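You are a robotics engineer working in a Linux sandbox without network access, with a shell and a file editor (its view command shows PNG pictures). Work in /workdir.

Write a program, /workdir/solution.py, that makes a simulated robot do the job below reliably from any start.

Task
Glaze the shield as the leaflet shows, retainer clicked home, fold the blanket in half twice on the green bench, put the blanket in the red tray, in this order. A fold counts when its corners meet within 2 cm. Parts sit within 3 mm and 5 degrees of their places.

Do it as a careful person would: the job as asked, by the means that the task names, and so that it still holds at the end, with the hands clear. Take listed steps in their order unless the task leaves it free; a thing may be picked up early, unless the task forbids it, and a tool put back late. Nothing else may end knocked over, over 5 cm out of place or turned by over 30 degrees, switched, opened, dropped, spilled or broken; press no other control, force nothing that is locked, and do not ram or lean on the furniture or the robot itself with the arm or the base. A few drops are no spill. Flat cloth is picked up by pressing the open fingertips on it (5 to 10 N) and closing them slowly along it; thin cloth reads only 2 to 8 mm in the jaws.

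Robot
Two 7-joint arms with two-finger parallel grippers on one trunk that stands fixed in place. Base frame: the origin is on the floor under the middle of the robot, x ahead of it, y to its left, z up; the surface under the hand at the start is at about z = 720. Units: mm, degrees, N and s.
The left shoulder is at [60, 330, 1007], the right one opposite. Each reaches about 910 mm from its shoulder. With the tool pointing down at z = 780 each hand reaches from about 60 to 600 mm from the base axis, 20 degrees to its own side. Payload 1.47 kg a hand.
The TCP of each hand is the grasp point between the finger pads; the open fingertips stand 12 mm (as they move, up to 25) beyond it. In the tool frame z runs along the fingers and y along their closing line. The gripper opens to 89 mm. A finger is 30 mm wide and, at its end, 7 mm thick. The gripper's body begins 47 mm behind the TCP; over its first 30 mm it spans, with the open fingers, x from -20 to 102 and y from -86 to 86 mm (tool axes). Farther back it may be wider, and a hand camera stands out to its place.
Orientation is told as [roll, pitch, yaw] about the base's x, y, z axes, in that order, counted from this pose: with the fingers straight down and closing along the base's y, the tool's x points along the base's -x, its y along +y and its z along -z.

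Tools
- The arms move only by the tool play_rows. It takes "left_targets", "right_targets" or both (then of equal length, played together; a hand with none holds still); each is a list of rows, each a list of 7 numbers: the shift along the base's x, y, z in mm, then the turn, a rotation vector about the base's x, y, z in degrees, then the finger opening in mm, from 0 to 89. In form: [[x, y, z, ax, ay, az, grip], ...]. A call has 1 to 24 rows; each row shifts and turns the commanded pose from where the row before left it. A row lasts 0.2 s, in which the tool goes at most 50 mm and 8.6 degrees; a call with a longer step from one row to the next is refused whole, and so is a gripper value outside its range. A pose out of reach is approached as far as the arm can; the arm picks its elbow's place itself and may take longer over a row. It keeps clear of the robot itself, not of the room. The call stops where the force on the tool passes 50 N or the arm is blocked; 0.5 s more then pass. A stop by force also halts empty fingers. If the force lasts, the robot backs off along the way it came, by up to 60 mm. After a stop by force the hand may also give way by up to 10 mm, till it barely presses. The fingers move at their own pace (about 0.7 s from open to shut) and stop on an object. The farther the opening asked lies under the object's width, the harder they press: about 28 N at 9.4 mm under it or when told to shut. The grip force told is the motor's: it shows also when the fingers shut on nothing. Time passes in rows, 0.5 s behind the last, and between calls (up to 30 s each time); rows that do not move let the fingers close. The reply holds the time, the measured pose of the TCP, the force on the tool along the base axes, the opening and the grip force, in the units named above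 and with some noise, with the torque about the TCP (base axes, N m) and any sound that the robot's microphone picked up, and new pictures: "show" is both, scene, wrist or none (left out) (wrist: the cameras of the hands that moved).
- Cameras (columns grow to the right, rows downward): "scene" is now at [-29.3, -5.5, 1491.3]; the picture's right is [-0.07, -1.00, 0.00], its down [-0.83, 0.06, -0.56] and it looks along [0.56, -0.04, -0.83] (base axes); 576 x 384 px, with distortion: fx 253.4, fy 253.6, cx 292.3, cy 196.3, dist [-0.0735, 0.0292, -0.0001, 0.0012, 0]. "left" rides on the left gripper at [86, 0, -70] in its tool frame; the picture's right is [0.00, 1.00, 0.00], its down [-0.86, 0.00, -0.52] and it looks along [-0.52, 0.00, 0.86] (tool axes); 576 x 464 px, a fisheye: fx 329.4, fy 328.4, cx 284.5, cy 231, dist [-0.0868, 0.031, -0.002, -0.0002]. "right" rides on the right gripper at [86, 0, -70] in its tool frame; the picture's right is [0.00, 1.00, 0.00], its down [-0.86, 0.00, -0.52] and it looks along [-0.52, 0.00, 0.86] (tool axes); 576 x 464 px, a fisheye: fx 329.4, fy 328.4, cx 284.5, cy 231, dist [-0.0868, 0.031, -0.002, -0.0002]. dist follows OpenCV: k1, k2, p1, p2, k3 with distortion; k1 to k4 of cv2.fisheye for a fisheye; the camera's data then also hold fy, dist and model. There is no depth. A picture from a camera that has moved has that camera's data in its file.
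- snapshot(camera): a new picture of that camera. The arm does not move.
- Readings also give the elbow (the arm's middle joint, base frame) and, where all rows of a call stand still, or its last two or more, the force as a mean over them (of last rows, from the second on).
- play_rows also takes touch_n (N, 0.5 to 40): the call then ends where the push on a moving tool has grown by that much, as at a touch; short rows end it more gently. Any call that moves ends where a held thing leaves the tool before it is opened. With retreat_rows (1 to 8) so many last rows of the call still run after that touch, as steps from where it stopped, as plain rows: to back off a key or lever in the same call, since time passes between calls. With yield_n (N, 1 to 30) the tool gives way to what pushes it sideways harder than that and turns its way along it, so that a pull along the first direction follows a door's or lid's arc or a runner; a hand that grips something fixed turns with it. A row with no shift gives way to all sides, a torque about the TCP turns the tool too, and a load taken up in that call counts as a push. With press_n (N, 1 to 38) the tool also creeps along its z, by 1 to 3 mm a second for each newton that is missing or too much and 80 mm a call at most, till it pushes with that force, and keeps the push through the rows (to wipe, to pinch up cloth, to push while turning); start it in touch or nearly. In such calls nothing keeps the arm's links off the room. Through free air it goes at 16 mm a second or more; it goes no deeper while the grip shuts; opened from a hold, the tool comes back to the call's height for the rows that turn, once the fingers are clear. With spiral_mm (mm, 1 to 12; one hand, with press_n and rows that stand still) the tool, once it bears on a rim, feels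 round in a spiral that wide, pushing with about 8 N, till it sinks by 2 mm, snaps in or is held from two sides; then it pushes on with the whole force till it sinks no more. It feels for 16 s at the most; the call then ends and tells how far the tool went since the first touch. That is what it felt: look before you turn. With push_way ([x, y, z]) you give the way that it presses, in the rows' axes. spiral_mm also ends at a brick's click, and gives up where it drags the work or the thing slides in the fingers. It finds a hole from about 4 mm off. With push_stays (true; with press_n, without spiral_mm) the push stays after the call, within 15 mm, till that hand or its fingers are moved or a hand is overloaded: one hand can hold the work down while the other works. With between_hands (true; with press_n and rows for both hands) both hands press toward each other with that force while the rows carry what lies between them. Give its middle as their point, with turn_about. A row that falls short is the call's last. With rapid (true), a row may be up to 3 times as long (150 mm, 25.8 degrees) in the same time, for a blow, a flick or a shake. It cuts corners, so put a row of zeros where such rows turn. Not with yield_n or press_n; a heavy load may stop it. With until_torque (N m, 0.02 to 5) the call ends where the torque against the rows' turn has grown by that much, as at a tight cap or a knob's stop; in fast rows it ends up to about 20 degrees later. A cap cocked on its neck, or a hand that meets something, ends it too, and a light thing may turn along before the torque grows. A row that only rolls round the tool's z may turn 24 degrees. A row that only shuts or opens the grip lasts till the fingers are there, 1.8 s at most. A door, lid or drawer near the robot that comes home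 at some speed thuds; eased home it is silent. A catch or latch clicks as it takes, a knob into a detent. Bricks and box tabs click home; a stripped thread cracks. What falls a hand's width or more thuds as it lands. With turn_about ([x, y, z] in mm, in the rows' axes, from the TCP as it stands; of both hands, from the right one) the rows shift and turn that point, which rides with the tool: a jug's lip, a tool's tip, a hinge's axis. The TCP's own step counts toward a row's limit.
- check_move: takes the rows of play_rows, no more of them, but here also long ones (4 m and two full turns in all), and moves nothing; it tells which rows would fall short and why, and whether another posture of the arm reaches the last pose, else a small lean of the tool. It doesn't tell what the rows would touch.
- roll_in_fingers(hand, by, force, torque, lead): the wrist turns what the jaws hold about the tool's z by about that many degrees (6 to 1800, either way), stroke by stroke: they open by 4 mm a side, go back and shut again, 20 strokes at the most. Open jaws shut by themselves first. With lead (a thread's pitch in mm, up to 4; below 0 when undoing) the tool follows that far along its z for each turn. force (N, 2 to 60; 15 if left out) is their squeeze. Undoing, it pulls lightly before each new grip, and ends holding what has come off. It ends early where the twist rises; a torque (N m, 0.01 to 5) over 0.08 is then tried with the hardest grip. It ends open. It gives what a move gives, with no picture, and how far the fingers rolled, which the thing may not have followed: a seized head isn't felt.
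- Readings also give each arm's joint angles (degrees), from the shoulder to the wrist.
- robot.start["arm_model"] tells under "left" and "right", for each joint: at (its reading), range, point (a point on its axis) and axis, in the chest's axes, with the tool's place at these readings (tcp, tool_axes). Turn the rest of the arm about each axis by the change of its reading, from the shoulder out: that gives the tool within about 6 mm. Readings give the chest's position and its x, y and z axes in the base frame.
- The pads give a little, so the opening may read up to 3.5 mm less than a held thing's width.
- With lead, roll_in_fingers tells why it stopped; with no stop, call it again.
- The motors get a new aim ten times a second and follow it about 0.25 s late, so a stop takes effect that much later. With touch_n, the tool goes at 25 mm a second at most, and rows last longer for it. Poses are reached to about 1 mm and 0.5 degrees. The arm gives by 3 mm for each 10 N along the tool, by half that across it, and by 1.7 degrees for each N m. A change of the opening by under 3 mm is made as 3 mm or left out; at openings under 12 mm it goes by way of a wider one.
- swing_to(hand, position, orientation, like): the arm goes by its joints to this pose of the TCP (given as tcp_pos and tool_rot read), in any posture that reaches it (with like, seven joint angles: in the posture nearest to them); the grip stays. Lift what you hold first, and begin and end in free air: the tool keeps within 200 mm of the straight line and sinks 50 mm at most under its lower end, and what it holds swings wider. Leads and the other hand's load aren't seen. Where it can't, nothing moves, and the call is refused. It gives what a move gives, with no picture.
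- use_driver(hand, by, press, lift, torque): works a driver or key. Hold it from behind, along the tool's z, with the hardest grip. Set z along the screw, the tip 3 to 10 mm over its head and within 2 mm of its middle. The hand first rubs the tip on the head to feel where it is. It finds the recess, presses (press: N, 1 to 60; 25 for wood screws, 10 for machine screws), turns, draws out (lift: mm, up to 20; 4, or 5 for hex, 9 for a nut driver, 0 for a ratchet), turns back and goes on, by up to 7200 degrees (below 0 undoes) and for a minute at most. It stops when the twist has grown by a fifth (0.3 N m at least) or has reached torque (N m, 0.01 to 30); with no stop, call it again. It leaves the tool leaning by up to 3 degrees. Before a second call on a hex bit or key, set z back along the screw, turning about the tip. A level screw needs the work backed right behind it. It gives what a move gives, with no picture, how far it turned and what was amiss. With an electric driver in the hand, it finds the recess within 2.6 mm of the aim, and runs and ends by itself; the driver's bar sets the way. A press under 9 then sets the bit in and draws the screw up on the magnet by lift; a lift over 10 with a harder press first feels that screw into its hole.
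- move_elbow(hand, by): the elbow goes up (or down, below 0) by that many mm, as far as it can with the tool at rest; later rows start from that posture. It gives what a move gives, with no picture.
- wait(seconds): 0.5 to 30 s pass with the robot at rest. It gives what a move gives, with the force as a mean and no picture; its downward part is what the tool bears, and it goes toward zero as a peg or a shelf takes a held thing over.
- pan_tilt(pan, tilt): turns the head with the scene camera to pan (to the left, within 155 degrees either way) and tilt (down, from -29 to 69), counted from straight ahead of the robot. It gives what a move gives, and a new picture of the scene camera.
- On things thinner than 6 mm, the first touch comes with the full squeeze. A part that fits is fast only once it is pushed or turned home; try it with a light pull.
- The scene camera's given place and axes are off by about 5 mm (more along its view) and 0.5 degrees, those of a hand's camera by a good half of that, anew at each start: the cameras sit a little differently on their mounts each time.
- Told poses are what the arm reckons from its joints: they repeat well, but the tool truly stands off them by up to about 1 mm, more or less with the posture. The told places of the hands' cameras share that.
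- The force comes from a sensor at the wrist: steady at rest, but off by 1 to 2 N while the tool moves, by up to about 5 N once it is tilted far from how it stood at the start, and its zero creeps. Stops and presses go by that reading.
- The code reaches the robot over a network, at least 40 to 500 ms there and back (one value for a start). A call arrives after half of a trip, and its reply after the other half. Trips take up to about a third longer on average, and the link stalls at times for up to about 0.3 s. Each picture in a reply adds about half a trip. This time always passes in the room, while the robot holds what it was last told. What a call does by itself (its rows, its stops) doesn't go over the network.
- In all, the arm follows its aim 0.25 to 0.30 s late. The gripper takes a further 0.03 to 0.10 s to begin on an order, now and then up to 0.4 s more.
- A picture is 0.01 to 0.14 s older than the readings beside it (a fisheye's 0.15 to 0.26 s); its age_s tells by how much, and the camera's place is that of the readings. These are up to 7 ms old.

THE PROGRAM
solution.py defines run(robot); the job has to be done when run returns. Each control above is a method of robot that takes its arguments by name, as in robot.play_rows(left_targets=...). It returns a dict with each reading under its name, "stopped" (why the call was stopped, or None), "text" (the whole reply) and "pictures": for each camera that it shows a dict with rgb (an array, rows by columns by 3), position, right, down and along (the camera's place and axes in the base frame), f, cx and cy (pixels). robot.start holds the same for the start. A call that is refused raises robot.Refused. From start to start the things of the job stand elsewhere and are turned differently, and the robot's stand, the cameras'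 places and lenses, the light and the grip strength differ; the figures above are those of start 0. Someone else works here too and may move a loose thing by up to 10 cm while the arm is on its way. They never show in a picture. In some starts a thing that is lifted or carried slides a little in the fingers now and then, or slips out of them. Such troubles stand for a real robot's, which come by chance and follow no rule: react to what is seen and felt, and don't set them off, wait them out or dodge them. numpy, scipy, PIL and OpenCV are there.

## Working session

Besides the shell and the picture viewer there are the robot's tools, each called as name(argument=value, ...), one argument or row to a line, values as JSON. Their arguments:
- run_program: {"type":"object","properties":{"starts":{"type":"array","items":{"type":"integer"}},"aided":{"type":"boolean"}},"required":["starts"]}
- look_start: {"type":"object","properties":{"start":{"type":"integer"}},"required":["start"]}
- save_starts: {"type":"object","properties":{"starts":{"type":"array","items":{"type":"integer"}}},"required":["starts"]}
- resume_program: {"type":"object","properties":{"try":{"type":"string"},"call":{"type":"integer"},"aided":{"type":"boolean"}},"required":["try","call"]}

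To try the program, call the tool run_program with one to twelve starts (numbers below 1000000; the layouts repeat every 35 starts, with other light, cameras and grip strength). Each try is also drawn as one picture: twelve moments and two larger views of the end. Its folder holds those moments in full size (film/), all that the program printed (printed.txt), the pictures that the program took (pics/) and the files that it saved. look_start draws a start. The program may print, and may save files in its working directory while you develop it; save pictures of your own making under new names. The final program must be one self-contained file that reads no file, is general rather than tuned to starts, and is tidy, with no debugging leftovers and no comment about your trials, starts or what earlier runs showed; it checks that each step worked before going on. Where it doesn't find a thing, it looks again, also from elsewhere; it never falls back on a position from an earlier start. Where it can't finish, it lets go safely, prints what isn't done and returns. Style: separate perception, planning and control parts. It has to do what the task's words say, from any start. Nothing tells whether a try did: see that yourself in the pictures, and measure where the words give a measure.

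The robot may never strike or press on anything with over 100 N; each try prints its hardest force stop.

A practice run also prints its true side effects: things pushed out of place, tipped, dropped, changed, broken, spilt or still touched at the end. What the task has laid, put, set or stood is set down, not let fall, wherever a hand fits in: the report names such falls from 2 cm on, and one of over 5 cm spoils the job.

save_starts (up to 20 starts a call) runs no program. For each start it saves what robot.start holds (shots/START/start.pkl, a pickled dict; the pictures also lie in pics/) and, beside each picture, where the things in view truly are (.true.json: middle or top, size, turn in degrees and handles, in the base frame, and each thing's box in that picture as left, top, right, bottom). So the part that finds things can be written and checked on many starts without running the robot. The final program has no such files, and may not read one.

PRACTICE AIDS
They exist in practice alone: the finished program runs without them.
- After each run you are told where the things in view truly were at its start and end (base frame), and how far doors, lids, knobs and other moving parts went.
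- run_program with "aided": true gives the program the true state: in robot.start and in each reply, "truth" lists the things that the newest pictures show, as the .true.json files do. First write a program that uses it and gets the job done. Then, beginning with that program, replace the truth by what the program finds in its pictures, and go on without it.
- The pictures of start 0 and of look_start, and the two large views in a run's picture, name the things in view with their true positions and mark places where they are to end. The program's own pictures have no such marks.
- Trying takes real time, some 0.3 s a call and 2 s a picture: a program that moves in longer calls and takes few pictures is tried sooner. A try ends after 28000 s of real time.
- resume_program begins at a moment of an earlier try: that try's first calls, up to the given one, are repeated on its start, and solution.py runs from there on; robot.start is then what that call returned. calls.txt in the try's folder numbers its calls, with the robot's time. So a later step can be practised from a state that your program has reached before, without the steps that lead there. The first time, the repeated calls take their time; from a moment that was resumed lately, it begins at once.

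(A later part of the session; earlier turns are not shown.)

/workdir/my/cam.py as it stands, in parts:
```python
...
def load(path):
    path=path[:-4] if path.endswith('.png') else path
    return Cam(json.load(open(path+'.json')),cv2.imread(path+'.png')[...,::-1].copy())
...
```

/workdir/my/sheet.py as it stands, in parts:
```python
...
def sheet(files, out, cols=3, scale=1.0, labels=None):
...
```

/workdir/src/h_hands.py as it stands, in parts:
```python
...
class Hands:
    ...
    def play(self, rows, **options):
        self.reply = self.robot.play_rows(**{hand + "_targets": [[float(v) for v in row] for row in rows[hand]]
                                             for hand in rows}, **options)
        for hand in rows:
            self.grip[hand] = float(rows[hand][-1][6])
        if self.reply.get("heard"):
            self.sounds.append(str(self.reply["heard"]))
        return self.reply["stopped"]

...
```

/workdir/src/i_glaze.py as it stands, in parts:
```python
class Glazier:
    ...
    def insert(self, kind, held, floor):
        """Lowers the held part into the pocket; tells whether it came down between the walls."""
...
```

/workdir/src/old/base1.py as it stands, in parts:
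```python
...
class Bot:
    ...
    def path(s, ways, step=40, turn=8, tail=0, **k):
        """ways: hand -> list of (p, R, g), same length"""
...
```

```bash
cd /workdir; cat src/j_fold.py
```

```text
class Folder:
    """Spreads the blanket, folds it twice and lays it in the tray."""

    def __init__(self, hands):
        self.hands, self.layout = hands, None
        self.random = np.random.default_rng(0)

    def holding(self, *hands):
        return all(0.9 < self.hands.width(hand) < 25 for hand in hands or HANDS)

    def overview(self, place, hand=None, height=455.0):
        """A picture from high above the bench, by the camera of the nearer hand if none is named."""
        if hand is None:
            hand = "left" if place[1] > 0 else "right"
            if self.layout is not None:
                self.park(OTHER[hand])
        place = at(np.add(place, (86, 0)), BENCH_Z + height)
        yaw = SIDE[hand] * max(0, SIDE[hand] * bearing(hand, place) + 20)
        return self.hands.travel(hand, reaching(hand, place, yaw), grip=PINCH_OPENING, look=True)

    def find_layout(self):
        for place in ((290, 0), (240, -200), (240, 150)):
            self.layout = find_layout(self.overview(place))
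            if self.layout is not None:
                self.layout = find_layout(self.overview(self.layout.place(10))) or self.layout
                note("layout", self.layout)
                return
        raise Trouble("the bench's edge and the tray were not found")

    def park(self, hand):
        pose = Pose(at(self.layout.place(110, 340 * SIDE[hand]), BENCH_Z + 230), 90 * SIDE[hand])
        if np.linalg.norm(self.hands.pose(hand).p - pose.p) > 10:
            self.hands.travel(hand, pose, grip=PINCH_OPENING)

    def survey(self):
        for aside in (0, -200, 200):
            view = self.overview(self.layout.place(10, aside))
            outline = Outline(view, Grid(self.layout.place(230, aside), (290, 380), 1.5), self.layout)
            if outline.area > 8000:
                self.spy("survey", outline)
                return outline
        raise Trouble("the blanket was not found")

    def look_at(self, hand, place, yaw, height=150.0, half=110.0):
        view = self.hands.look_from(hand, looking_at(hand, at(place, BENCH_Z), height, yaw, slant=0.25),
                                    grip=PINCH_OPENING)
        return Outline(view, Grid(place, half, half / 110), self.layout)

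    def together(self, *steps, **options):
        """Takes both hands through these pairs of poses; tells whether both still hold the blanket."""
        stopped = self.hands.follow({hand: [step[hand] for step in steps] for hand in HANDS}, **options)
        note("together", stopped and stopped[:70], [self.hands.width(h) for h in HANDS])
        return self.holding()

    def pinch(self, hand, grip, yaw, tries=3):
        """Looks at a place on the rim and pinches it up; returns the grip as it was found, or None."""
        for attempt in range(tries):
            grip = self.look_at(hand, grip.xy + 8 * grip.inward, yaw).grip_near(grip)
            if grip is None:
                break
            yaw += wrap(heading(grip.inward) + 90 - yaw, 180)
            if self.close_on(hand, pinch_pose(hand, grip, yaw, PINCH_DEPTH + 4 * attempt)):
                return grip
        return None

    CLOSING = 0

    def close_on(self, hand, pose, opening=PINCH_OPENING, press=7):
        """Presses the open fingertips on the cloth and closes them slowly along it."""
        hands = self.hands
        hands.go(hand, pose.shifted(dz=70), pose.shifted(dz=16), grip=opening, step=35)
        if np.linalg.norm(hands.pose(hand).p - pose.shifted(dz=16).p) < 12:
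            hands.go(hand, pose.shifted(dz=-6), step=5, touch_n=3)
            if self.CLOSING:
                rows = [[*(0.6 * (-1) ** k * pose.axes[:, 0]), 0, 0, 0, width]
                        for k, width in enumerate([*np.linspace(opening, 0, 7)[1:], 0, 0, 0, 0])]
            else:
                rows = [[0] * 6 + [width] for width in np.linspace(opening, 0, 4)[1:]]
            hands.play({hand: rows}, press_n=press,
                       **({"push_way": [0, 0, -1]} if np.linalg.norm(pose.lean) > 5 else {}))
            hands.go(hand, hands.pose(hand).shifted(dz=28), step=15)
        note("pinch", hand, pose.p, pose.lean, hands.width(hand))
        if not self.holding(hand) or hands.width(hand) < 1.4:
            self.let_go(hand)
        return self.holding(hand)

    def let_go(self, *hands):
        self.hands.set_grip({hand: PINCH_OPENING for hand in hands}, rate=25, rest=0)
        poses = {hand: self.hands.pose(hand) for hand in hands}
        self.hands.follow({hand: [reaching(hand, at(self.hands.tips(hand), max(pose.p[2] + 20, BENCH_Z + 130)), pose.yaw)]
                           for hand, pose in poses.items()})

    def free_hands(self):
        """Opens the hands that are shut on nothing; returns those that hold the blanket."""
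        for hand in HANDS:
            if not self.holding(hand) and self.hands.grip[hand] < PINCH_OPENING:
                self.let_go(hand)
        return [hand for hand in HANDS if self.holding(hand)]

    def take_tip(self, dice):
        choice = choose_tip(self.survey(), self.layout, dice)
        if choice is not None:
            hand, grip = choice
            self.park(OTHER[hand])
            self.pinch(hand, grip, pinch_yaw(hand, grip, 90 * SIDE[hand]))

    def draw_out(self, holder):
        """Lifts the blanket by one hand and draws it out on the bench; returns the end that trails."""
        hands, free, side = self.hands, OTHER[holder], SIDE[holder]
        self.park(free)
        way = [(self.layout.place(200, -90 * side), 230), (self.layout.place(190, -140 * side), 420),
               (self.layout.place(190, 190 * side), 140)]
        hands.go(holder, *(reaching(holder, at(place, BENCH_Z + height), 90 * side) for place, height in way))
        if not self.holding(holder):
            return None
        outline = self.look_at(free, self.layout.place(190, -90 * side), -90 * side, 240, 200)
        return choose_far_tip(free, outline, self.layout, hands.tips(holder))

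    def hang(self, reach):
        """Lifts the blanket clear of the bench and draws it taut; returns the hands' distance, or None."""
        hands, goal = self.hands, self.layout.place(130)
        tips = {hand: hands.tips(hand) for hand in HANDS}
        line, centre = (tips["left"] - tips["right"])[:2], (tips["left"] + tips["right"])[:2] / 2
        span, start = max(np.linalg.norm(line) - 8, 170), {hand: hands.pose(hand).yaw for hand in HANDS}
        steps = [pair_poses(centre + share * (goal - centre), height, span,
                            {hand: start[hand] + share * (HANG_YAWS[hand] - start[hand]) for hand in HANDS},
                            15 + 15 * share, heading(line) + share * wrap(90 - heading(line)))
                 for share, height in ((0.15, 150), (0.55, 290), (1.0, 390))]
        if not (self.together(*steps) and self.together(pair_poses(goal, 390, min(span + reach, 440), HANG_YAWS, 30),
                                                         step=5, touch_n=3)):
            return None
        span = np.linalg.norm(hands.tips("left") - hands.tips("right"))
        note("stretched", span, hands.force("left"), hands.force("right"))
        return span - 8

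    def draw_over_edge(self, span, *ending):
        """Lets the blanket hang in front of the bench and draws it up over the edge, which smooths it."""
        way = ((-55, 390, 30), (-55, 240, 30), (60, 180, 30), (345, 120, 25), *ending)
        return self.together(*(pair_poses(self.layout.place(depth), height, span, HANG_YAWS, lean)
                               for depth, height, lean in way))

    def spread(self):
        """Goes from corner to corner of the blanket till a whole edge trails; returns the grips at its ends."""
        hands, draped = self.hands, False
        for turn in range(self.TURNS):
            self.spy("turn")
            holders = self.free_hands()
            if not holders:
                self.take_tip(lambda: self.random.uniform(0, 8 * turn))
                draped = False
                continue
            holder, free, grip = holders[0], OTHER[holders[0]], None
            if draped:
                view = self.overview(self.layout.place(20, 60 * SIDE[free]), free, 370)
                outline = Outline(view, Grid(self.layout.place(200), (250, 300), 1.25), self.layout)
                edge = choose_edge(outline, self.layout)
                grip = choose_neighbour(free, outline, self.layout, hands.tips(holder))
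                self.spy("survey", outline, list(edge.values()) if edge else [grip] if grip else [])
                if edge is not None:
                    self.let_go(holder)
                    return edge
            keeper, grip = (holder, self.draw_out(holder)) if grip is None else (free, grip)
            draped = False
            if grip is not None and self.pinch(free, grip, pinch_yaw(free, grip, HANG_YAWS[free])):
                span = self.hang(130)
                draped = span and self.draw_over_edge(span, (375, 30, 12))
                if draped:
                    self.let_go(OTHER[keeper])
        raise Trouble("the blanket could not be spread")

    def take_edge(self, grips):
        """Pinches both corners of the near edge."""
        self.park("left")
        return all(self.pinch(hand, grips[hand], pinch_yaw(hand, grips[hand], 45 * SIDE[hand])) for hand in HANDS[::-1])

    def fold_back(self, span):
        """Brings the held edge back over the trailing one and sets corner on corner."""
        hands = self.hands
        turned = {hand: 45 * SIDE[hand] for hand in HANDS}
        if not self.together(pair_poses(self.layout.place(250), 115, span, HANG_YAWS, 20),
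                             pair_poses(self.layout.place(145), 70, span, turned), step=35, rest=3, show="wrist"):
            return False
        self.spy("hover")
        corners = {}
        for hand in HANDS:
            expected = self.layout.place(55, SIDE[hand] * BLANKET / 2)
            outline = Outline(hands.view(hand), Grid(expected, 110, 1.0), self.layout)
            near = [v.xy for v in outline.corners
                    if np.linalg.norm(v.xy - expected) < 65 and v.inward @ towards(-45 * SIDE[hand]) > 0.9]
            note("target", hand, expected, [(v.xy, round(v.angle), round(v.blunt)) for v in outline.vertices])
            if near:
                corners[hand] = min(near, key=lambda xy: xy[0])
        if len(corners) < 2 or abs(np.linalg.norm(corners["left"] - corners["right"]) - BLANKET) > 22:
            return False
        line = corners["left"] - corners["right"]
        centre = (corners["left"] + corners["right"]) / 2 - HELD_INSIDE * across(unit(line))
        turned = {hand: turned[hand] + heading(line) - 90 for hand in HANDS}
        self.together(*(pair_poses(centre, height, span + 2, turned, 0, heading(line)) for height in (35, 9)), step=15)
        self.spy("placed")
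        self.let_go(*HANDS)
        return True

    def first_fold(self):
        for _ in range(4):
            span = self.take_edge(self.spread()) and self.hang(50)
            if span and self.draw_over_edge(span) and self.fold_back(span):
                outline = self.survey()
                if is_folded(outline, BLANKET, 45):
                    return outline
            if self.holding():
                self.together(pair_poses(self.layout.place(200), 150, 250, HANG_YAWS, 20))
                self.let_go(max(HANDS, key=self.hands.width))
        raise Trouble("the blanket could not be folded")

    TURNS = 12

    def spy(self, *a):
        pass

    def second_fold(self, outline, along=70.0, depth=PINCH_DEPTH, opening=PINCH_OPENING, press=7, scoop=0.0):
        """Folds the strip's right end over onto its left end."""
        hands, patch = self.hands, outline.patch
        axis = patch.axis * np.sign(patch.axis[1])
        back = -across(axis)
        ends = {hand: Grip(patch.centre + SIDE[hand] * axis * patch.size[0] / 2 + back * (along - patch.size[1] / 2),
                           -SIDE[hand] * axis, False) for hand in HANDS}
        yaw = pinch_yaw("right", ends["right"], -180)
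        self.park("left")
        grip = self.look_at("right", ends["right"].xy, yaw).grip_near(ends["right"], 25)
        if grip is None:
            return False
        grip = grip._replace(inward=axis)
        pose = pinch_pose("right", grip, yaw, depth, opening)
        pose = reaching("right", at(grip.xy + depth * axis, BENCH_Z), yaw, scoop * axis, opening=opening) if scoop else pose
        if not self.close_on("right", pose, opening, press):
            return False
        self.spy("pinched", outline)
        end = self.look_at("left", ends["left"].xy, 180).grip_near(ends["left"], 40) or ends["left"]
        self.park("left")
        inside = depth + opening / 2 - 2
        goal, radius = end.xy - inside * axis, BLANKET / 2 - inside
        way = ((1.55, 0.55), (1.0, 0.85), (0.35, 0.55), (0.05, 0.3))
        hands.go("right", *(reaching("right", at(goal - axis * radius * back, BENCH_Z + radius * up), yaw)
                            for back, up in way), reaching("right", at(goal, BENCH_Z + 13), yaw), step=25)
        self.spy("over", outline)
        self.let_go("right")
        return True

    def stow(self, outline, depth=18.0, opening=60.0, press=7, scoop=0.0):
        """Takes the folded blanket by its spine and lays it in the tray."""
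        hands, patch = self.hands, outline.patch
        self.park("left")
        grid, red = find_tray(hands.look_from("right", looking_at("right", at(self.layout.tray, BENCH_Z), 380, -90, slant=0.2)),
                              BENCH_Z + 35)
        tray = enclose(grid, red)
        note("tray", tray)
        axis = towards(90 + wrap(heading(patch.axis), 90))
        spine = Grip(patch.centre - axis * patch.size.mean() / 2, axis, False)
        yaw = pinch_yaw("right", spine, -180)
        grip = self.look_at("right", spine.xy, yaw).grip_near(spine, 30)
        if grip is None:
            return False
        pose = reaching("right", at(grip.xy + depth * axis, BENCH_Z), yaw, scoop * axis, opening=opening)
        if not self.close_on("right", pose, opening, press):
            return False
        way = towards(90 + wrap(heading(tray.axis), 90))
        yaw += heading(way) - heading(axis)
        hands.go("right", reaching("right", at(grip.xy + 70 * axis, BENCH_Z + 150), yaw),
                 reaching("right", at(grip.xy + 70 * axis, BENCH_Z + 240), yaw), step=30)
        self.spy("lifted", outline)
        hands.go("right", *(reaching("right", at(tray.centre + way * aside, BENCH_Z + height), yaw, -lean * way)
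                            for aside, height, lean in ((110, 240, 0), (95, 185, 0), (-60, 50, 15), (-75, 22, 20))), step=30)
        self.let_go("right")
        return True
```

```bash
cd /workdir; cat src/dev.py src/x_a.py src/x_11.py; cat my/lg.sh my/sheet.py
```

```text
# ---- development aids
import os, time, traceback, pickle
np.set_printoptions(precision=1, suppress=True, linewidth=220)
T0 = time.time()
try: START = int(os.getcwd().split('start')[-1].split('_')[0])
except Exception: START = -1
def note(*a):
    with open('log.txt', 'a') as f: print(*[('%.2f' % v if isinstance(v, (float, np.floating)) else v) for v in a], file=f)
class Spy:
    def __init__(s, robot): s._r = robot; s.start = robot.start; s.Refused = robot.Refused; s.n = 0; s.truth = robot.start.get('truth', []); s.t = robot.start['time_s']; s.seen = {}; s.keep(s.truth); s.nv = 0
    def keep(s, tr):
        for n in {t['name'] for t in tr}: s.seen[n] = [t for t in tr if t['name'] == n]
    def __getattr__(s, name):
        def call(**k):
            t0 = time.time(); r = getattr(s._r, name)(**k); s.n += 1
            if 'truth' in r: s.truth = r['truth']; s.keep(s.truth)
            hs = [h for h in HANDS if h + '_targets' in k or k.get('hand') == h]
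            line = '#%d %s %s t=%s w=%.0f(+%.0f)' % (s.n, name, {a: b for a, b in k.items() if not a.endswith('targets') and a not in ('position', 'orientation', 'like')}, r.get('time_s'), time.time() - T0, time.time() - t0)
            for h in hs:
                if h + '_tcp_pos' in r:
                    line += '\n    %s n=%d p%s r%s F%s w%s/%s q%s' % (h[0], len(k.get(h + '_targets', [])), r[h + '_tcp_pos'], r[h + '_tool_rot'], r[h + '_force'], r[h + '_grip_width'], r[h + '_gripper_force'], np.round(r[h + '_joint angles']).astype(int))
            if r.get('stopped'): line += '\n    STOP ' + r['stopped'][:200]
            extra = [l for l in r.get('text', '').split('\n') if l and not l.startswith(('left_', 'right_', 'chest', 'head', 'time_s', 'left joints', 'right joints', 'stopped'))]
            if extra: line += '\n    TEXT ' + ' | '.join(extra)[:400]
            for t in r.get('truth', []):
                if t['name'] == 'blanket' and getattr(s, 'cl', None) != t['own_corners']:
                    s.cl = t['own_corners']; line += '\n    cloth %s %s %s' % (np.array(t['own_corners']).astype(int).tolist(), t['lies_open'], t['top_z'])
            with open('calls.log', 'a') as f: print(line, file=f)
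            for c, p in r.get('pictures', {}).items():
                s.nv += 1
                d = {a: (np.asarray(b).tolist()) for a, b in p.items() if a != 'rgb'}
                d['truth'] = r.get('truth'); d['reading'] = {a: b for a, b in r.items() if a.startswith(('left_', 'right_'))}
                os.makedirs('v', exist_ok=True)
                import json; json.dump(d, open('v/%03d_%s.json' % (s.n, c), 'w')); cv2.imwrite('v/%03d_%s.png' % (s.n, c), np.asarray(p['rgb'])[..., ::-1])
            return r
        return call
    def get(s, name): return s.seen.get(name, [])
    def corners(s): return np.array(s.get('blanket')[0]['own_corners'])
    def shield(s):
        t = s.get('blanket tray')[0]['top']; return np.array([t[0] + 96, t[1] + 725.])
def guarded(fn):
    def run(robot):
        try: fn(Spy(robot))
        except BaseException: note('CRASH', traceback.format_exc())
    return run

def parts(robot): return [(u['name'][:6], u['centre'], u['yaw'], u['tilt']) for n in ('cover lens', 'filter lens', 'lens retainer', 'hand shield') for u in robot.get(n)]
def draw(o, marks=(), truth=()):
    im = o.top.astype(np.uint8)[::-1, ::-1, ::-1].copy(); H, W = im.shape[:2]
    def px(p): c = o.grid.cell(p); return (int(W - 1 - c[1] + .5), int(H - 1 - c[0] + .5))
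    for p, s in zip(o.rim, o.seen):
        if not s: cv2.circle(im, px(p), 0, (0, 0, 255), 1)
    for m in marks: cv2.circle(im, px(m), 6, (255, 0, 255), 2)
    for k, m in enumerate(truth): cv2.putText(im, str(k), (px(m)[0] - 4, px(m)[1] + 4), 0, 0.45, (0, 255, 255), 1)
    for v in o.vertices:
        cv2.line(im, px(v.xy), px(v.xy + v.inward * 15), (255, 255, 0), 1)
        q = px(v.xy); cv2.putText(im, '%d/%d %d %d' % (v.angle, v.blunt, *v.runs), (min(max(q[0] - 40, 0), im.shape[1] - 110), max(q[1] - 8, 10)), 0, 0.38, (255, 255, 255), 1)
    return im
def gaps(c):
    c = np.array(c)[:, :2]; return [int(np.linalg.norm(c[a] - c[b])) for a, b in ((0, 1), (1, 2), (2, 3), (3, 0), (0, 2), (1, 3))]
class DevFolder(Folder):
    LIMIT = 1e9
    def spy(s, what, o=None, grips=()):
        r = s.hands.robot
        if what == 'turn':
            if time.time() - T0 > s.LIMIT: raise Trouble('time')
            return
        if what in ('placed', 'lifted'): s.hands.play({h: [[0] * 6 + [s.hands.grip[h]]] for h in HANDS}, show='both')
        try: c = r.corners()
        except Exception: c = np.zeros((0, 3))
        note('##', what, 'call', r.n, 't', s.hands.reply['time_s'], 'w', int(time.time() - T0), c.astype(int).tolist(), gaps(c) if len(c) else '', *([s.hands.tips(h).round() for h in HANDS] if what in ('placed', 'hover') else [o.patch.size, round(o.patch.fill, 2)] if what == 'survey' and o.area > 300 else []))
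        if what == 'survey':
            os.makedirs('o', exist_ok=True); cv2.imwrite('o/%03d.png' % r.n, draw(o, [g.xy for g in grips], c))
def begin(robot):
    H = Hands(robot); note('S', robot.shield())
    H.swing('right', Pose([380, -400, 1100], -90)); H.swing('left', Pose([480, 330, 1100], 180))
    return H
def glazing(robot, H, G=None):
    G = G or Glazier(H)
    try: G.glaze()
    finally:
        G.look_at(G.pocket.centre, 100, 90); note('END', parts(robot), H.reply['time_s'])
def clear_retainer(robot, H):
    t = robot.get('lens retainer')[0]; c = np.array(t['centre']); y = workable_yaw('left', c, t['yaw'], 180); S = robot.shield()
    H.hurry('left', Pose(at(c, 830), y), grip=75); H.go('left', Pose(at(c, 748), y)); H.set_grip({'left': 38})
    g = S + (-280, 190); H.go('left', Pose(at(c, 830), y), Pose(at(g, 830), 180), Pose(at(g, 750), 180)); H.set_grip({'left': 65}); H.hurry('left', Pose(at(g, 950), 180))

def truth_box(robot, H, name, near):
    H.robot.snapshot(camera='scene'); H.rest('left', show='wrist')
    t = min(robot.get(name), key=lambda t: np.linalg.norm(np.array(t['centre'][:2]) - near[:2]))
    return t
def try_grip(H, pose, opening=60, press=8, rate=6, to=38, deeper=6):
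    back = -pose.axes[:, 2]
    H.go('left', pose.shifted(*(40 * back)), pose.shifted(*(8 * back)), grip=opening, step=30, rest=1)
    touched = H.go('left', pose.shifted(*(-deeper * back)), step=2.5, touch_n=3, rest=1)
    short = (H.pose('left').p - pose.p) @ back; tq = np.array(H.reply['left_ft_torque']) @ pose.axes
    H.set_grip({'left': to}, rate=rate, **({'press_n': press} if press else {}))
    w1, f, dz = H.width('left'), H.force('left'), (H.pose('left').p - pose.p) @ back
    H.go('left', H.pose('left').shifted(dz=35), step=12)
    return 'touch %d short %.1f tq %s w1 %.1f F %s dz %.1f w2 %.1f' % (bool(touched), short, (tq * 100).round(0), w1, f, dz, H.width('left'))
def put(G, held, place, yaw):
    H = G.hands; pose = tool_for(held, place, turn([0, 0, yaw]), yaw)
    H.go('left', pose.with_z(790), pose.shifted(dz=14), step=35); H.go('left', pose.shifted(dz=-8), step=3, touch_n=3); H.set_grip({'left': 58}, rate=10); G.rise()
def slide(H, a, b, press=5):
    H.go('left', a.shifted(dz=30), a.shifted(dz=8), grip=24, step=30, rest=1); H.go('left', a.shifted(dz=-6), step=3, touch_n=3)
    H.go('left', b.with_z(H.pose('left').p[2]), step=12, twist=4, press_n=press); f = H.force('left')
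    H.go('left', H.pose('left').shifted(dz=50)); return f
def lens_trials(robot, H, kind):
    G = Glazier(H); G.find_pocket(); G.calibrate_camera(); G.calibrate_fingers(); S = robot.shield()
    clear_retainer(robot, H)
    part = stand = G.find_part(kind, None, False); held = G.pick(part, 0); spot = at(S + (-270, -210), 721.3); put(G, held, spot, 180)
    V = [dict(), dict(press=15), dict(press=4, opening=55), dict(press=0, opening=55), dict(press=25, to=44, rate=3, opening=56), dict(lean=15), dict(lean=15, press=15), dict(press=15, to=0, rate=100), dict(press=15, shift=50)]
    for k in range(40 if os.getcwd()[:4] != "/tmp" else 8):
        if time.time() - T0 > 1750: return
        part = G.find_part(kind, spot, False); t = min(robot.get(kind + ' lens'), key=lambda t: np.linalg.norm(np.array(t['centre']) - part.centre))
        note('LIES', t['centre'], t['yaw'], t['tilt'])
        if k % 10 == 2 or np.linalg.norm((part.centre - spot)[:2]) > 40:
            y = workable_yaw('left', part.centre, part.yaw, 180)
            f = slide(H, Pose(part.centre + (0, 0, 25), y), Pose(spot + (15, 0, 0) if k % 10 != 2 else spot + (0, -30, 0), 180 if k % 10 != 2 else 200)); note('SLID', f); continue
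        v = dict(V[(k - k // 10 - (k % 10 > 2)) % len(V)]); name = str(v)
        flat = Box.level(at(part.centre, G.rim_z - 24 + part.size[2] / 2), part.yaw, part.size); pose = grasp_pose('left', flat, v.pop('shift', 0))
        lean = v.pop('lean', 0)
        if lean: pose = reaching('left', at(part.centre, G.rim_z - 24 + 2) + at(towards(pose.yaw) * 14, 0), pose.yaw, towards(pose.yaw) * lean, opening=50)
        r = try_grip(H, pose, **v); note('FLAT', name, r)
        if 43 < H.width('left') < 54:
            H.go('left', H.pose('left').shifted(dz=-30), step=15); H.go('left', H.pose('left').shifted(dz=-20), step=3, touch_n=3)
        H.set_grip({'left': 60}, rate=10); G.rise()
def rolled_trials(robot, H):
    G = Glazier(H); G.find_pocket(); G.calibrate_camera(); G.calibrate_fingers(); S = robot.shield()
    part = stand = G.find_part('cover', None, False); held = G.pick(part, 0); R = np.random.default_rng(START)
    V = [(0, 1.0), (54, 0.0), (0, 0.6), (-54, 0.0), (50, 1.0), (0, 0.0)]; n = 0
    for k in range(40 if os.getcwd()[:4] != "/tmp" else 8):
        if G.holding():
            off = R.uniform(18, 45) * (1 if stand.centre[1] < S[1] else -1); y = 180 + R.uniform(-12, 12)
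            spot = stand.centre + (R.uniform(-12, 12), off, 0); pose = tool_for(held, spot, turn([0, 0, y]), y)
            H.go('left', pose.with_z(790), pose.shifted(dz=10), step=35); H.set_grip({'left': 60}); G.rise(); note('DROP', off)
        if time.time() - T0 > 1750: return
        part = G.find_part('cover', spot, False); shift, follow = V[n % len(V)]; n += 1
        pose = grasp_pose('left', part, shift, follow); held = in_tool(pose, part)
        note('ROLLED', (shift, follow), np.degrees(np.arcsin(part.axes[2, :2])), try_grip(H, pose, opening=58, deeper=0))
        if not G.holding(): H.set_grip({'left': 60}, rate=10); G.rise()
class F2(DevFolder):
    V = [(70, 16, 45, 7, 4), (70, 32, 45, 7, 0), (70, 16, 45, 7, 0), (70, 20, 70, 10, 3), (70, 10, 45, 14, 4), (70, 32, 45, 16, 0)]
    def second(s, outline):
        hands, patch = s.hands, outline.patch; r = hands.robot
        axis = patch.axis * np.sign(patch.axis[1]); back = -across(axis); s.park('left')
        for k in range(5):
            along, depth, opening, press, scoop = v = s.V[(START + k) % len(s.V)]
            ends = {hand: Grip(patch.centre + SIDE[hand] * axis * patch.size[0] / 2 + back * (along - patch.size[1] / 2), -SIDE[hand] * axis, False) for hand in HANDS}
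            yaw = pinch_yaw('right', ends['right'], -180)
            grip = s.look_at('right', ends['right'].xy, yaw).grip_near(ends['right'], 35)
            if grip is None: note('no grip'); return False
            ok = s.close_on('right', reaching('right', at(grip.xy + depth * axis, BENCH_Z), yaw, scoop * axis, opening=opening), opening, press)
            if not ok: note('FOLD2', v, 'miss'); continue
            hands.go('right', hands.pose('right').shifted(*(25 * axis), 45), rest=2, show='both'); c = r.corners(); up = np.sort(c[np.argsort(c[:, 1])[:2], 2])
            note('FOLD2', v, hands.width('right'), up, r.n)
            if hands.width('right') > 4.2 or up[0] > 735 or k == 4: break
            hands.go('right', reaching('right', at(grip.xy + 30 * axis, BENCH_Z + 12), yaw), step=25); s.let_go('right')
        end = s.look_at('left', ends['left'].xy, 180).grip_near(ends['left'], 40) or ends['left']
        s.park('left'); inside = 30
        goal, radius = end.xy - inside * axis, BLANKET / 2 - inside
        way = ((1.0, 0.85), (0.35, 0.55), (0.05, 0.3))
        hands.go('right', *(reaching('right', at(goal - axis * radius * b, BENCH_Z + radius * up), yaw) for b, up in way), reaching('right', at(goal, BENCH_Z + 13), yaw), step=25)
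        note('goal2', end.xy, goal); s.spy('placed'); s.let_go('right'); return True
def experiment(robot):
    H = begin(robot)
    if START in (100, 101): return lens_trials(robot, H, 'cover' if START == 100 else 'filter')
    if START > 101: return rolled_trials(robot, H)
    clear_retainer(robot, H); F = F2(H); F.LIMIT = 1700; F.CLOSING = START % 2; F.find_layout()
    o = F.first_fold()
    F.second(o)
    o = F.survey()
    if is_folded(o, BLANKET / 2, 60) and time.time() - T0 < 2300:
        F.stow(o, *[(18, 60, 7, 0), (14, 60, 10, 5), (30, 45, 7, 0)][START % 3]); F.look_at('right', F.layout.tray, -90, 250); F.spy('end')
run = guarded(experiment)
#!/bin/bash
# lg.sh run starts...
r=$1; shift
for s in "$@"; do echo == $s; cut -c1-230 /workdir/runs/${r}_start$s/log.txt | grep -v "^  \|CRASH\|^S \|^layout\|^together None" | sed 's/np.float64//g; s/array//g; s/stopped in row//; s/the force on the tool changed by.*\[/[/; s/ 743.1\] \[0. 0.\]/]/; s/^\(stretched [0-9]*\).*/\1/; s/## survey call \([0-9]*\) t [0-9.]* w \([0-9]*\) \[\[.*\]\]/\n#\1 w\2/; s/^together *[0-9]* ([a-z ]*):/T/' | tr '\n' ';' | sed 's/;;/\n/g; s/;##/\n##/g'; echo; done
import cv2, numpy as np, sys
def sheet(files, out, cols=3, scale=1.0, labels=None):
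    ims=[cv2.imread(f) if isinstance(f,str) else f for f in files]
    ims=[cv2.resize(i,None,fx=scale,fy=scale,interpolation=cv2.INTER_AREA if scale<1 else cv2.INTER_CUBIC) for i in ims]
    h=max(i.shape[0] for i in ims); w=max(i.shape[1] for i in ims)
    rows=(len(ims)+cols-1)//cols
    S=np.zeros((rows*h,cols*w,3),np.uint8)
    for k,i in enumerate(ims):
        r,c=divmod(k,cols)
        i=i.copy()
        if labels: cv2.putText(i,str(labels[k]),(5,20),0,0.6,(0,255,255),2)
        S[r*h:r*h+i.shape[0],c*w:c*w+i.shape[1]]=i
    cv2.imwrite(out,S)
if __name__=='__main__':
    out=sys.argv[1]; cols=int(sys.argv[2]); sc=float(sys.argv[3]); fs=sys.argv[4:]
    sheet(fs,out,cols,sc,[f.split('/')[-1][:-4] for f in fs])
```

View /workdir/start0/pics/000_scene.png

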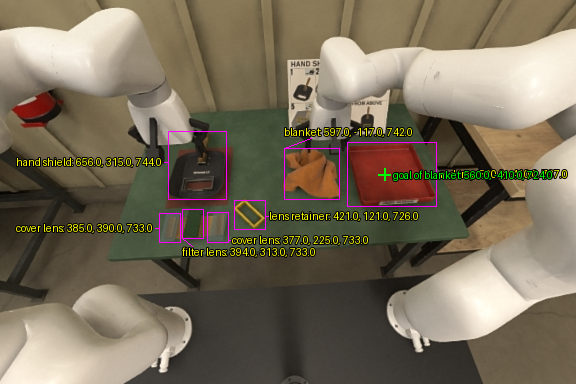

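```bash
cd /workdir; my/lg.sh 011 6 | cut -c1-700; ls runs/011_start6/v | tail -40 | tr '\n' ' '; ls runs/011_start6 runs/011_start6/o; python3 -c "
import json
d=json.load(open('runs/011_start6/v/'+sorted(__import__('os').listdir('runs/011_start6/v'))[-2]))
for t in d['truth']: print(t)
"
```

```text
== 6
;#13 w51 [144, 183, 210, 110, 199, 241] [258.5 208.9] 0.72;pinch right [540.6 -79.1] 1.90;pinch left [426.2 163.5] 3.20;T [3.2, 1.9];stretched 432
#32 w420 [318, 287, 314, 171, 473, 163] [525.9 258.3] 0.51;pinch left [460.7 -16.8] 2.40;T [2.4, 1.9];stretched 319
#43 w610 [315, 324, 183, 325, 450, 351] [368.3 359.7] 0.71;pinch right [359.2 164.3] 45.10;pinch right [360.4 160.3] 45.10;pinch right [364.  157.3] 45.10;pinch right [584.  -86.9] 2.40;T [2.4, 2.4];stretched 395
#70 w888 [300, 328, 87, 342, 255, 386] [380.9 351.7] 0.67;pinch right [407.6  66. ] 1.90;T [2.4, 1.9];stretched 318
#82 w1059 [297, 288, 156, 321, 286, 430] [369.4 369. ] 0.77;pinch left [ 352.2 -115.6 ] 2.40;T [2.4, 1.6];stretched 310
#93 w1232 [332, 387, 295, 276, 462, 443] [393.7 373.2] 0.90;pinch right [371.3 212.2] 1.60;T [2.4, 1.6];stretched 302
#105 w1414 [392, 322, 321, 306, 464, 484] [398.4 364.9] 0.87;pinch left [ 345.6 -113.9 ] 2.70;T [2.7, 1.6];stretched 308
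#117 w1602 [313, 289, 358, 323, 484, 420] [388.5 384.2] 0.87;pinch right [326.7 -93.2] 2.70;pinch left [335.5 201.6] 1.60;T [1.6, 2.7];stretched 307
## hover call 135 t 319.00 w 1785 [[403, 168, 787], [340, 149, 721], [367, -175, 723], [405, -127, 770]] [65, 325, 61, 295, 344, 283] [421. 163. 789.] [ 421. -136.  790.];target left [330.6 193.6] [(([438.5, 194.2]), 31, 9), (([335.6, 146. ]), 100, 1)];target right [ 330.6 -166.4] [(([ 367. , -201.8]), 89, 1), (([ 440.2, -196. ]), 95, 0)]
## placed call 137 t 322.20 w 1806 [[347, 124, 723], [333, 145, 721], [363, -184, 723], [369, -169, 723]] [25, 330, 16, 293, 308, 316] [366. 124. 731.] [ 393. -176.  729.]
#141 w1827 [15, 328, 12, 307, 318, 317] [380.8 203.7] 0.94;pinch right [ 421.8 -191.6  743.1] [-0.5  4. ] 44.80;FOLD2 (70, 16, 45, 7, 4) miss;pinch right [ 417.6 -174.  ] 6.80;FOLD2 (70, 32, 45, 7, 0) 6.80 [723. 788.] 152;goal2 [380.2 139.4] [384.2 109.6]
## placed call 156 t 360.80 w 1941 [[315, 129, 721], [333, 137, 721], [358, -181, 730], [340, 89, 726]] [19, 318, 270, 47, 312, 48] [385. 353. 927.] [383. 111. 734.]
#160 w1961 [20, 320, 273, 45, 313, 46] [342.5 214.2] 0.69;
105_left.json 105_left.png 106_left.json 106_left.png 117_right.json 117_right.png 122_right.json 122_right.png 127_left.json 127_left.png 135_left.json 135_left.png 135_right.json 135_right.png 137_left.json 137_left.png 137_right.json 137_right.png 137_scene.json 137_scene.png 141_left.json 141_left.png 143_right.json 143_right.png 147_right.json 147_right.png 152_right.json 152_right.png 152_scene.json 152_scene.png 153_left.json 153_left.png 156_left.json 156_left.png 156_right.json 156_right.png 156_scene.json 156_scene.png 160_left.json 160_left.png runs/011_start6:
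calls.log
calls.txt
film
film.png
log.txt
o
pics
printed.txt
solution.py
v

runs/011_start6/o:
013.png
032.png
043.png
070.png
082.png
093.png
105.png
117.png
141.png
160.png
{'name': 'cover lens', 'centre': [385.0, 270.0, 733.0], 'size': [108.0, 50.0, 2.0], 'yaw': 0.0, 'tilt': 0, 'foot_top_z': [732.0, 734.0]}
{'name': 'cover lens', 'centre': [376.0, 446.0, 733.0], 'size': [108.0, 50.0, 2.0], 'yaw': 9.0, 'tilt': 0, 'foot_top_z': [732.0, 734.0]}
{'name': 'filter lens', 'centre': [389.0, 351.0, 733.0], 'size': [108.0, 50.0, 3.0], 'yaw': 7.0, 'tilt': 0, 'foot_top_z': [732.0, 735.0]}
{'name': 'lens retainer', 'centre': [377.0, 556.0, 726.0], 'size': [108.0, 50.0, 13.0], 'yaw': 180.0, 'tilt': 0, 'foot_top_z': [720.0, 733.0]}
{'name': 'blanket', 'centre': [411.0, 23.0, 726.0], 'corners': [[313.0, 128.0, 722.0], [330.0, -176.0, 725.0], [467.0, -75.0, 721.0], [508.0, 160.0, 721.0]], 'top_z': 756.0, 'own_corners': [[313.0, 128.0, 722.0], [331.0, 137.0, 721.0], [357.0, -182.0, 730.0], [339.0, 91.0, 727.0]], 'lies_open': 0.32}
{'name': 'green bench', 'top': [645.0, 30.0, 720.0], 'size': [1200.0, 700.0], 'yaw': -90.0}
{'name': 'blanket tray', 'top': [560.0, -360.0, 724.0], 'size': [264.0, 264.0], 'yaw': -90.0}
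{'name': 'red tray', 'centre': [560.0, -360.0, 737.0], 'size': [270.0, 270.0, 35.0], 'yaw': -90.0, 'tilt': 0, 'foot_top_z': [720.0, 755.0]}
```

```bash
cd /workdir/runs/011_start6; python3 ../../my/sheet.py ../../my/a.png 3 1.0 v/117_right.png v/135_left.png v/135_right.png v/141_left.png v/143_right.png v/152_right.png
```

```text
(no output)
```

View /workdir/my/a.png

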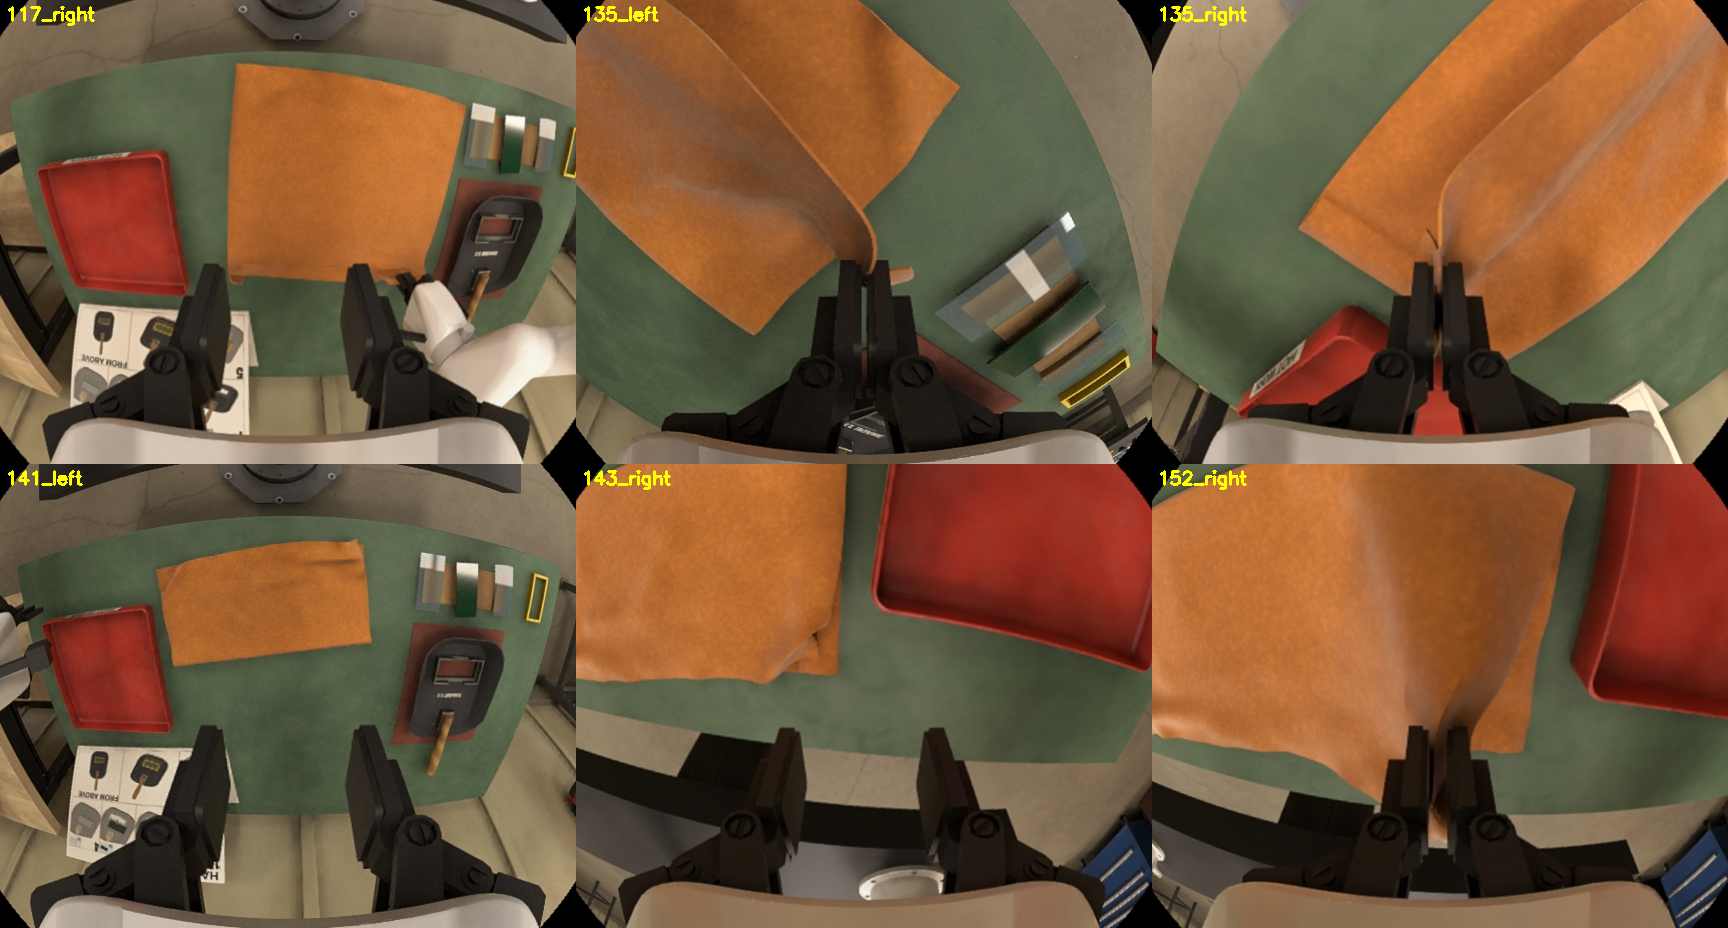

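```bash
cd /workdir/runs/011_start6; awk '/^#13[5-9] |^#1[45][0-9] |^#160 /{p=1} p' calls.log | cut -c1-170 | sed 's/play_rows//; s/ q\[.*//' | head -90; cat ../../my/kin.py
```

```text
#135  {'show': 'wrist'} t=319.0 w=1785(+19)
    l n=12 p[421.2, 162.7, 813.6] r[-0.1, -0.1, 45.0] F[-0.2, -0.9, -0.4] w1.6/27.9
    r n=12 p[420.9, -135.7, 814.2] r[0.3, 0.1, -44.9] F[0.5, 0.6, -0.4] w2.7/27.5
    cloth [[403, 168, 787], [340, 149, 721], [367, -175, 723], [405, -127, 770]] 0.46 806.0
#136  {} t=321.4 w=1800(+15)
    l n=8 p[365.7, 123.6, 755.5] r[-0.3, -0.3, 50.1] F[0.7, -2.1, 3.2] w1.6/27.6
    r n=8 p[392.9, -176.3, 753.3] r[-0.3, -0.2, -40.0] F[-0.1, 1.7, 0.5] w2.7/28.1
    cloth [[347, 124, 723], [333, 145, 721], [363, -184, 723], [369, -169, 723]] 0.44 745.0
#137  {'show': 'both'} t=322.2 w=1807(+6)
    l n=1 p[365.5, 123.7, 755.2] r[-0.3, -0.3, 50.1] F[0.8, -2.0, 3.2] w1.6/27.7
    r n=1 p[392.8, -176.0, 753.3] r[-0.3, -0.2, -40.0] F[0.2, 1.6, 0.5] w2.7/27.7
#138  {} t=324.7 w=1818(+11)
    l n=2 p[365.4, 122.9, 756.0] r[-0.3, -0.2, 50.2] F[0.1, 0.1, -0.1] w44.8/0.1
    r n=2 p[392.6, -176.5, 753.1] r[-0.4, -0.2, -40.0] F[0.5, -0.2, 0.2] w44.8/0.0
    cloth [[336, 124, 724], [331, 143, 721], [363, -183, 723], [367, -171, 723]] 0.44 748.0
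#139  {} t=326.7 w=1822(+4)
    l n=3 p[366.0, 125.8, 870.3] r[0.4, 0.0, 50.2] F[-0.3, 0.0, -0.4] w44.8/0.1
    r n=3 p[392.7, -176.9, 874.4] r[0.2, 0.0, -40.0] F[0.6, 0.2, 0.0] w44.8/0.1
    cloth [[320, 133, 721], [331, 144, 721], [363, -183, 723], [367, -171, 723]] 0.45 748.0
#140  {'rapid': True} t=327.9 w=1823(+1)
    r n=3 p[385.6, -326.1, 949.5] r[0.2, 0.3, -90.1] F[0.1, -0.1, -0.5] w44.8/0.1
#141  {'rapid': True, 'show': 'wrist'} t=330.1 w=1828(+5)
    l n=8 p[371.0, 14.5, 1199.2] r[0.1, 0.0, -0.2] F[-0.3, 0.1, -0.3] w44.8/0.0
#142  {'rapid': True} t=332.4 w=1832(+4)
    l n=6 p[385.3, 353.0, 950.4] r[-0.2, 0.1, 90.3] F[-0.1, -0.1, -0.2] w44.8/0.0
#143  {'rapid': True, 'show': 'wrist'} t=334.6 w=1837(+5)
    r n=8 p[393.8, -223.8, 869.9] r[0.2, 0.1, -172.4] F[0.1, -0.4, -0.3] w44.8/0.0
#144  {} t=336.4 w=1839(+2)
    r n=5 p[422.3, -191.0, 773.5] r[-3.9, -0.2, -172.4] F[-0.5, 0.5, 1.4] w44.8/0.1
    STOP stopped in row 5 (right hand): the force on the tool passed its limit at 50 N (the readings are from after the stop); the commanded pose is now the measured one
    TEXT stops so far: 1, the hardest at 50 N
#145  {} t=337.2 w=1840(+1)
    r n=1 p[422.4, -191.3, 773.5] r[-4.0, -0.2, -172.5] F[-0.7, 0.4, 1.0] w44.8/0.0
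    TEXT stops so far: 1, the hardest at 50 N
#146  {} t=338.5 w=1841(+1)
    r n=3 p[422.2, -190.3, 873.7] r[-0.4, -0.3, -172.7] F[0.1, -0.4, -0.4] w44.8/0.0
    TEXT stops so far: 1, the hardest at 50 N
#147  {'rapid': True, 'show': 'wrist'} t=339.9 w=1843(+2)
    r n=4 p[393.7, -222.6, 870.3] r[0.4, 0.1, -171.9] F[0.1, 0.0, 0.2] w44.8/0.0
    TEXT stops so far: 1, the hardest at 50 N
#148  {} t=341.6 w=1846(+3)
    r n=5 p[418.1, -174.3, 758.9] r[0.0, -0.2, -172.5] F[-0.1, 0.0, -0.3] w44.8/0.0
    TEXT stops so far: 1, the hardest at 50 N
#149  {'touch_n': 3} t=343.1 w=1851(+5)
    r n=5 p[417.4, -173.5, 747.1] r[0.0, 0.0, -172.5] F[0.1, 0.0, 1.8] w44.8/0.0
    STOP stopped in row 5 (right hand): the force on the tool changed by as much as was asked; the commanded pose now lies on the row's line, as far along as the tool got
    TEXT stops so far: 1, the hardest at 50 N
    cloth [[320, 133, 721], [331, 144, 721], [363, -182, 723], [365, -170, 723]] 0.45 746.0
#150  {'press_n': 7} t=349.8 w=1883(+31)
    r n=3 p[419.0, -173.2, 749.1] r[0.0, 0.5, -172.6] F[0.2, 0.6, 7.2] w8.4/8.1
    TEXT stops so far: 1, the hardest at 50 N
    cloth [[315, 131, 721], [330, 140, 721], [365, -180, 723], [367, -182, 725]] 0.45 741.0
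#151  {} t=350.8 w=1888(+5)
    r n=2 p[417.3, -173.7, 773.7] r[0.0, 0.2, -172.6] F[-0.1, -0.2, -0.3] w6.8/3.2
    TEXT stops so far: 1, the hardest at 50 N
    cloth [[315, 127, 721], [330, 137, 721], [362, -186, 723], [368, -187, 743]] 0.45 765.0
#152  {'show': 'both'} t=352.2 w=1896(+8)
    r n=4 p[414.5, -149.0, 819.3] r[0.1, 0.2, -172.6] F[0.1, 0.3, -0.2] w6.8/2.7
    TEXT stops so far: 1, the hardest at 50 N
    cloth [[315, 127, 721], [330, 137, 721], [362, -186, 723], [365, -162, 788]] 0.45 811.0
#153  {'rapid': True, 'show': 'wrist'} t=354.5 w=1908(+12)
    l n=8 p[342.4, 158.4, 870.1] r[0.0, 0.0, -180.0] F[-0.1, 0.1, -0.1] w44.8/0.0
    TEXT stops so far: 1, the hardest at 50 N
#154  {'rapid': True} t=356.4 w=1916(+8)
    l n=5 p[385.1, 353.5, 950.3] r[-0.2, 0.1, 89.8] F[0.0, -0.1, -0.1] w44.8/0.0
    TEXT stops so far: 1, the hardest at 50 N
#155  {} t=360.0 w=1934(+18)
    r n=15 p[383.4, 110.5, 758.6] r[-0.1, -0.3, -172.1] F[-0.7, 0.8, 3.2] w3.5/27.7
    TEXT stops so far: 1, the hardest at 50 N
    cloth [[315, 129, 721], [333, 137, 721], [358, -181, 730], [340, 89, 726]] 0.32 751.0
#156  {'show': 'both'} t=360.8 w=1941(+7)
    l n=1 p[385.3, 353.1, 950.3] r[-0.2, 0.0, 90.0] F[0.0, 0.0, -0.4] w44.8/0.1
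    r n=1 p[383.4, 110.9, 758.5] r[-0.1, -0.3, -172.1] F[-0.6, 0.5, 3.2] w3.5/27.6
    TEXT stops so far: 1, the hardest at 50 N
#157  {} t=362.4 w=1949(+7)
    r n=2 p[383.3, 109.9, 756.7] r[0.0, 0.1, -172.1] F[0.0, 0.1, 0.1] w44.8/0.1
    TEXT stops so far: 1, the hardest at 50 N
    cloth [[314, 128, 721], [331, 137, 721], [357, -182, 730], [340, 89, 726]] 0.32 756.0
#158  {} t=364.4 w=1954(+6)
    r n=3 p[383.6, 109.3, 873.5] r[-0.3, -0.2, -172.2] F[0.3, 0.0, 0.1] w44.8/0.0
    TEXT stops so far: 1, the hardest at 50 N
    cloth [[313, 128, 722], [331, 137, 721], [357, -182, 730], [339, 91, 727]] 0.32 756.0
#159  {'rapid': True} t=367.0 w=1957(+3)
    r n=6 p[385.8, -325.7, 951.2] r[0.1, 0.0, -90.2] F[0.0, -0.1, -0.2] w44.8/0.0
    TEXT stops so far: 1, the hardest at 50 N
#160  {'rapid': True, 'show': 'wrist'} t=369.5 w=1962(+5)
    l n=9 p[371.7, 13.8, 1199.1] r[0.0, -0.2, 0.0] F[-0.1, 0.1, -0.7] w44.8/0.2
    TEXT stops so far: 1, the hardest at 50 N
import numpy as np, pickle
from scipy.spatial.transform import Rotation as Rot
R0 = np.diag([-1.0, 1.0, -1.0])
def rpy(r=0, p=0, y=0):
    return Rot.from_euler('xyz', [r, p, y], degrees=True).as_matrix() @ R0
class Kin:
    def __init__(s, m, chest=(0,0,1007)):
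        s.at=np.array(m['at']); s.lim=np.array(m['range']); s.pt=np.array(m['point'])+chest; s.ax=np.array(m['axis']); s.ax/=np.linalg.norm(s.ax,axis=1)[:,None]
        s.tcp=np.array(m['tcp'])+chest; s.R=np.array(m['tool_axes']).T
    def fk(s,q):
        R=np.eye(3);t=np.zeros(3);P=[];A=[]
        Rs=Rot.from_rotvec(s.ax*np.radians(np.array(q)-s.at)[:,None]).as_matrix()
        for i in range(7):
            P.append(R@s.pt[i]+t);A.append(R@s.ax[i])
            t=t+R@(s.pt[i]-Rs[i]@s.pt[i]); R=R@Rs[i]
        return R@s.tcp+t,R@s.R,np.array(P),np.array(A)
    def ik(s,p,R,q0,it=150,pref=None):
        q=np.array(q0,float)
        for _ in range(it):
            x,Rq,P,A=s.fk(q)
            e=np.r_[(p-x)/300,Rot.from_matrix(R@Rq.T).as_rotvec()]
            J=np.r_[np.cross(A,x-P).T/300,A.T]
            Ji=J.T@np.linalg.inv(J@J.T+1e-3*np.eye(6))
            dq=Ji@e
            if pref is not None and _<it-20: dq+=(np.eye(7)-Ji@J)@np.radians(pref-q)*0.1*np.array([0,0,1,0,0,0,0])[2]
            dq*=min(1,0.25/(np.abs(dq).max()+1e-9))
            q=np.clip(q+np.degrees(dq),s.lim[:,0]+2,s.lim[:,1]-2)
        return q,np.linalg.norm(e[:3])*300,np.degrees(np.linalg.norm(e[3:]))
S=pickle.load(open('/workdir/shots/0/start.pkl','rb'))
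K={h:Kin(S['arm_model'][h]) for h in ('left','right')}
if __name__=='__main__':
    np.set_printoptions(precision=1,suppress=True,linewidth=200)
    for h in K:
        x,R,P,A=K[h].fk(np.zeros(7)); print(h,x,'\n',R,'\n',np.c_[P,A])
    print(K['left'].fk([-11.3, 20.9, -1.2, 115.5, 67.6, 84.0, 132.4])[0])
```

```bash
cd /workdir; ls -d runs/011_start*; for s in 0 1 2 3 4 5 7; do ls runs/011_start$s/o 2>/dev/null| tr '\n' ' '; echo; done; python3 - <<'E'
import sys,glob
sys.path.insert(0,'my')
from sheet import sheet
fs=[];ls=[]
for s in (1,2,3,4):
    f=sorted(glob.glob(f'runs/011_start{s}/o/*.png'))[2:6]
    fs+=f; ls+=[f'{s}:{x[-7:-4]}' for x in f]
sheet(fs,'my/a.png',4,1.0,ls)
E
```

```text
runs/011_start1
runs/011_start10
runs/011_start100
runs/011_start101
runs/011_start102
runs/011_start103
runs/011_start2
runs/011_start3
runs/011_start4
runs/011_start6
runs/011_start8
runs/011_start9

012.png 031.png 042.png 085.png 096.png 108.png 
012.png 031.png 042.png 053.png 079.png 105.png 116.png 
012.png 030.png 049.png 060.png 072.png 
012.png 030.png 042.png 053.png 065.png 077.png 089.png 101.png 120.png 
```

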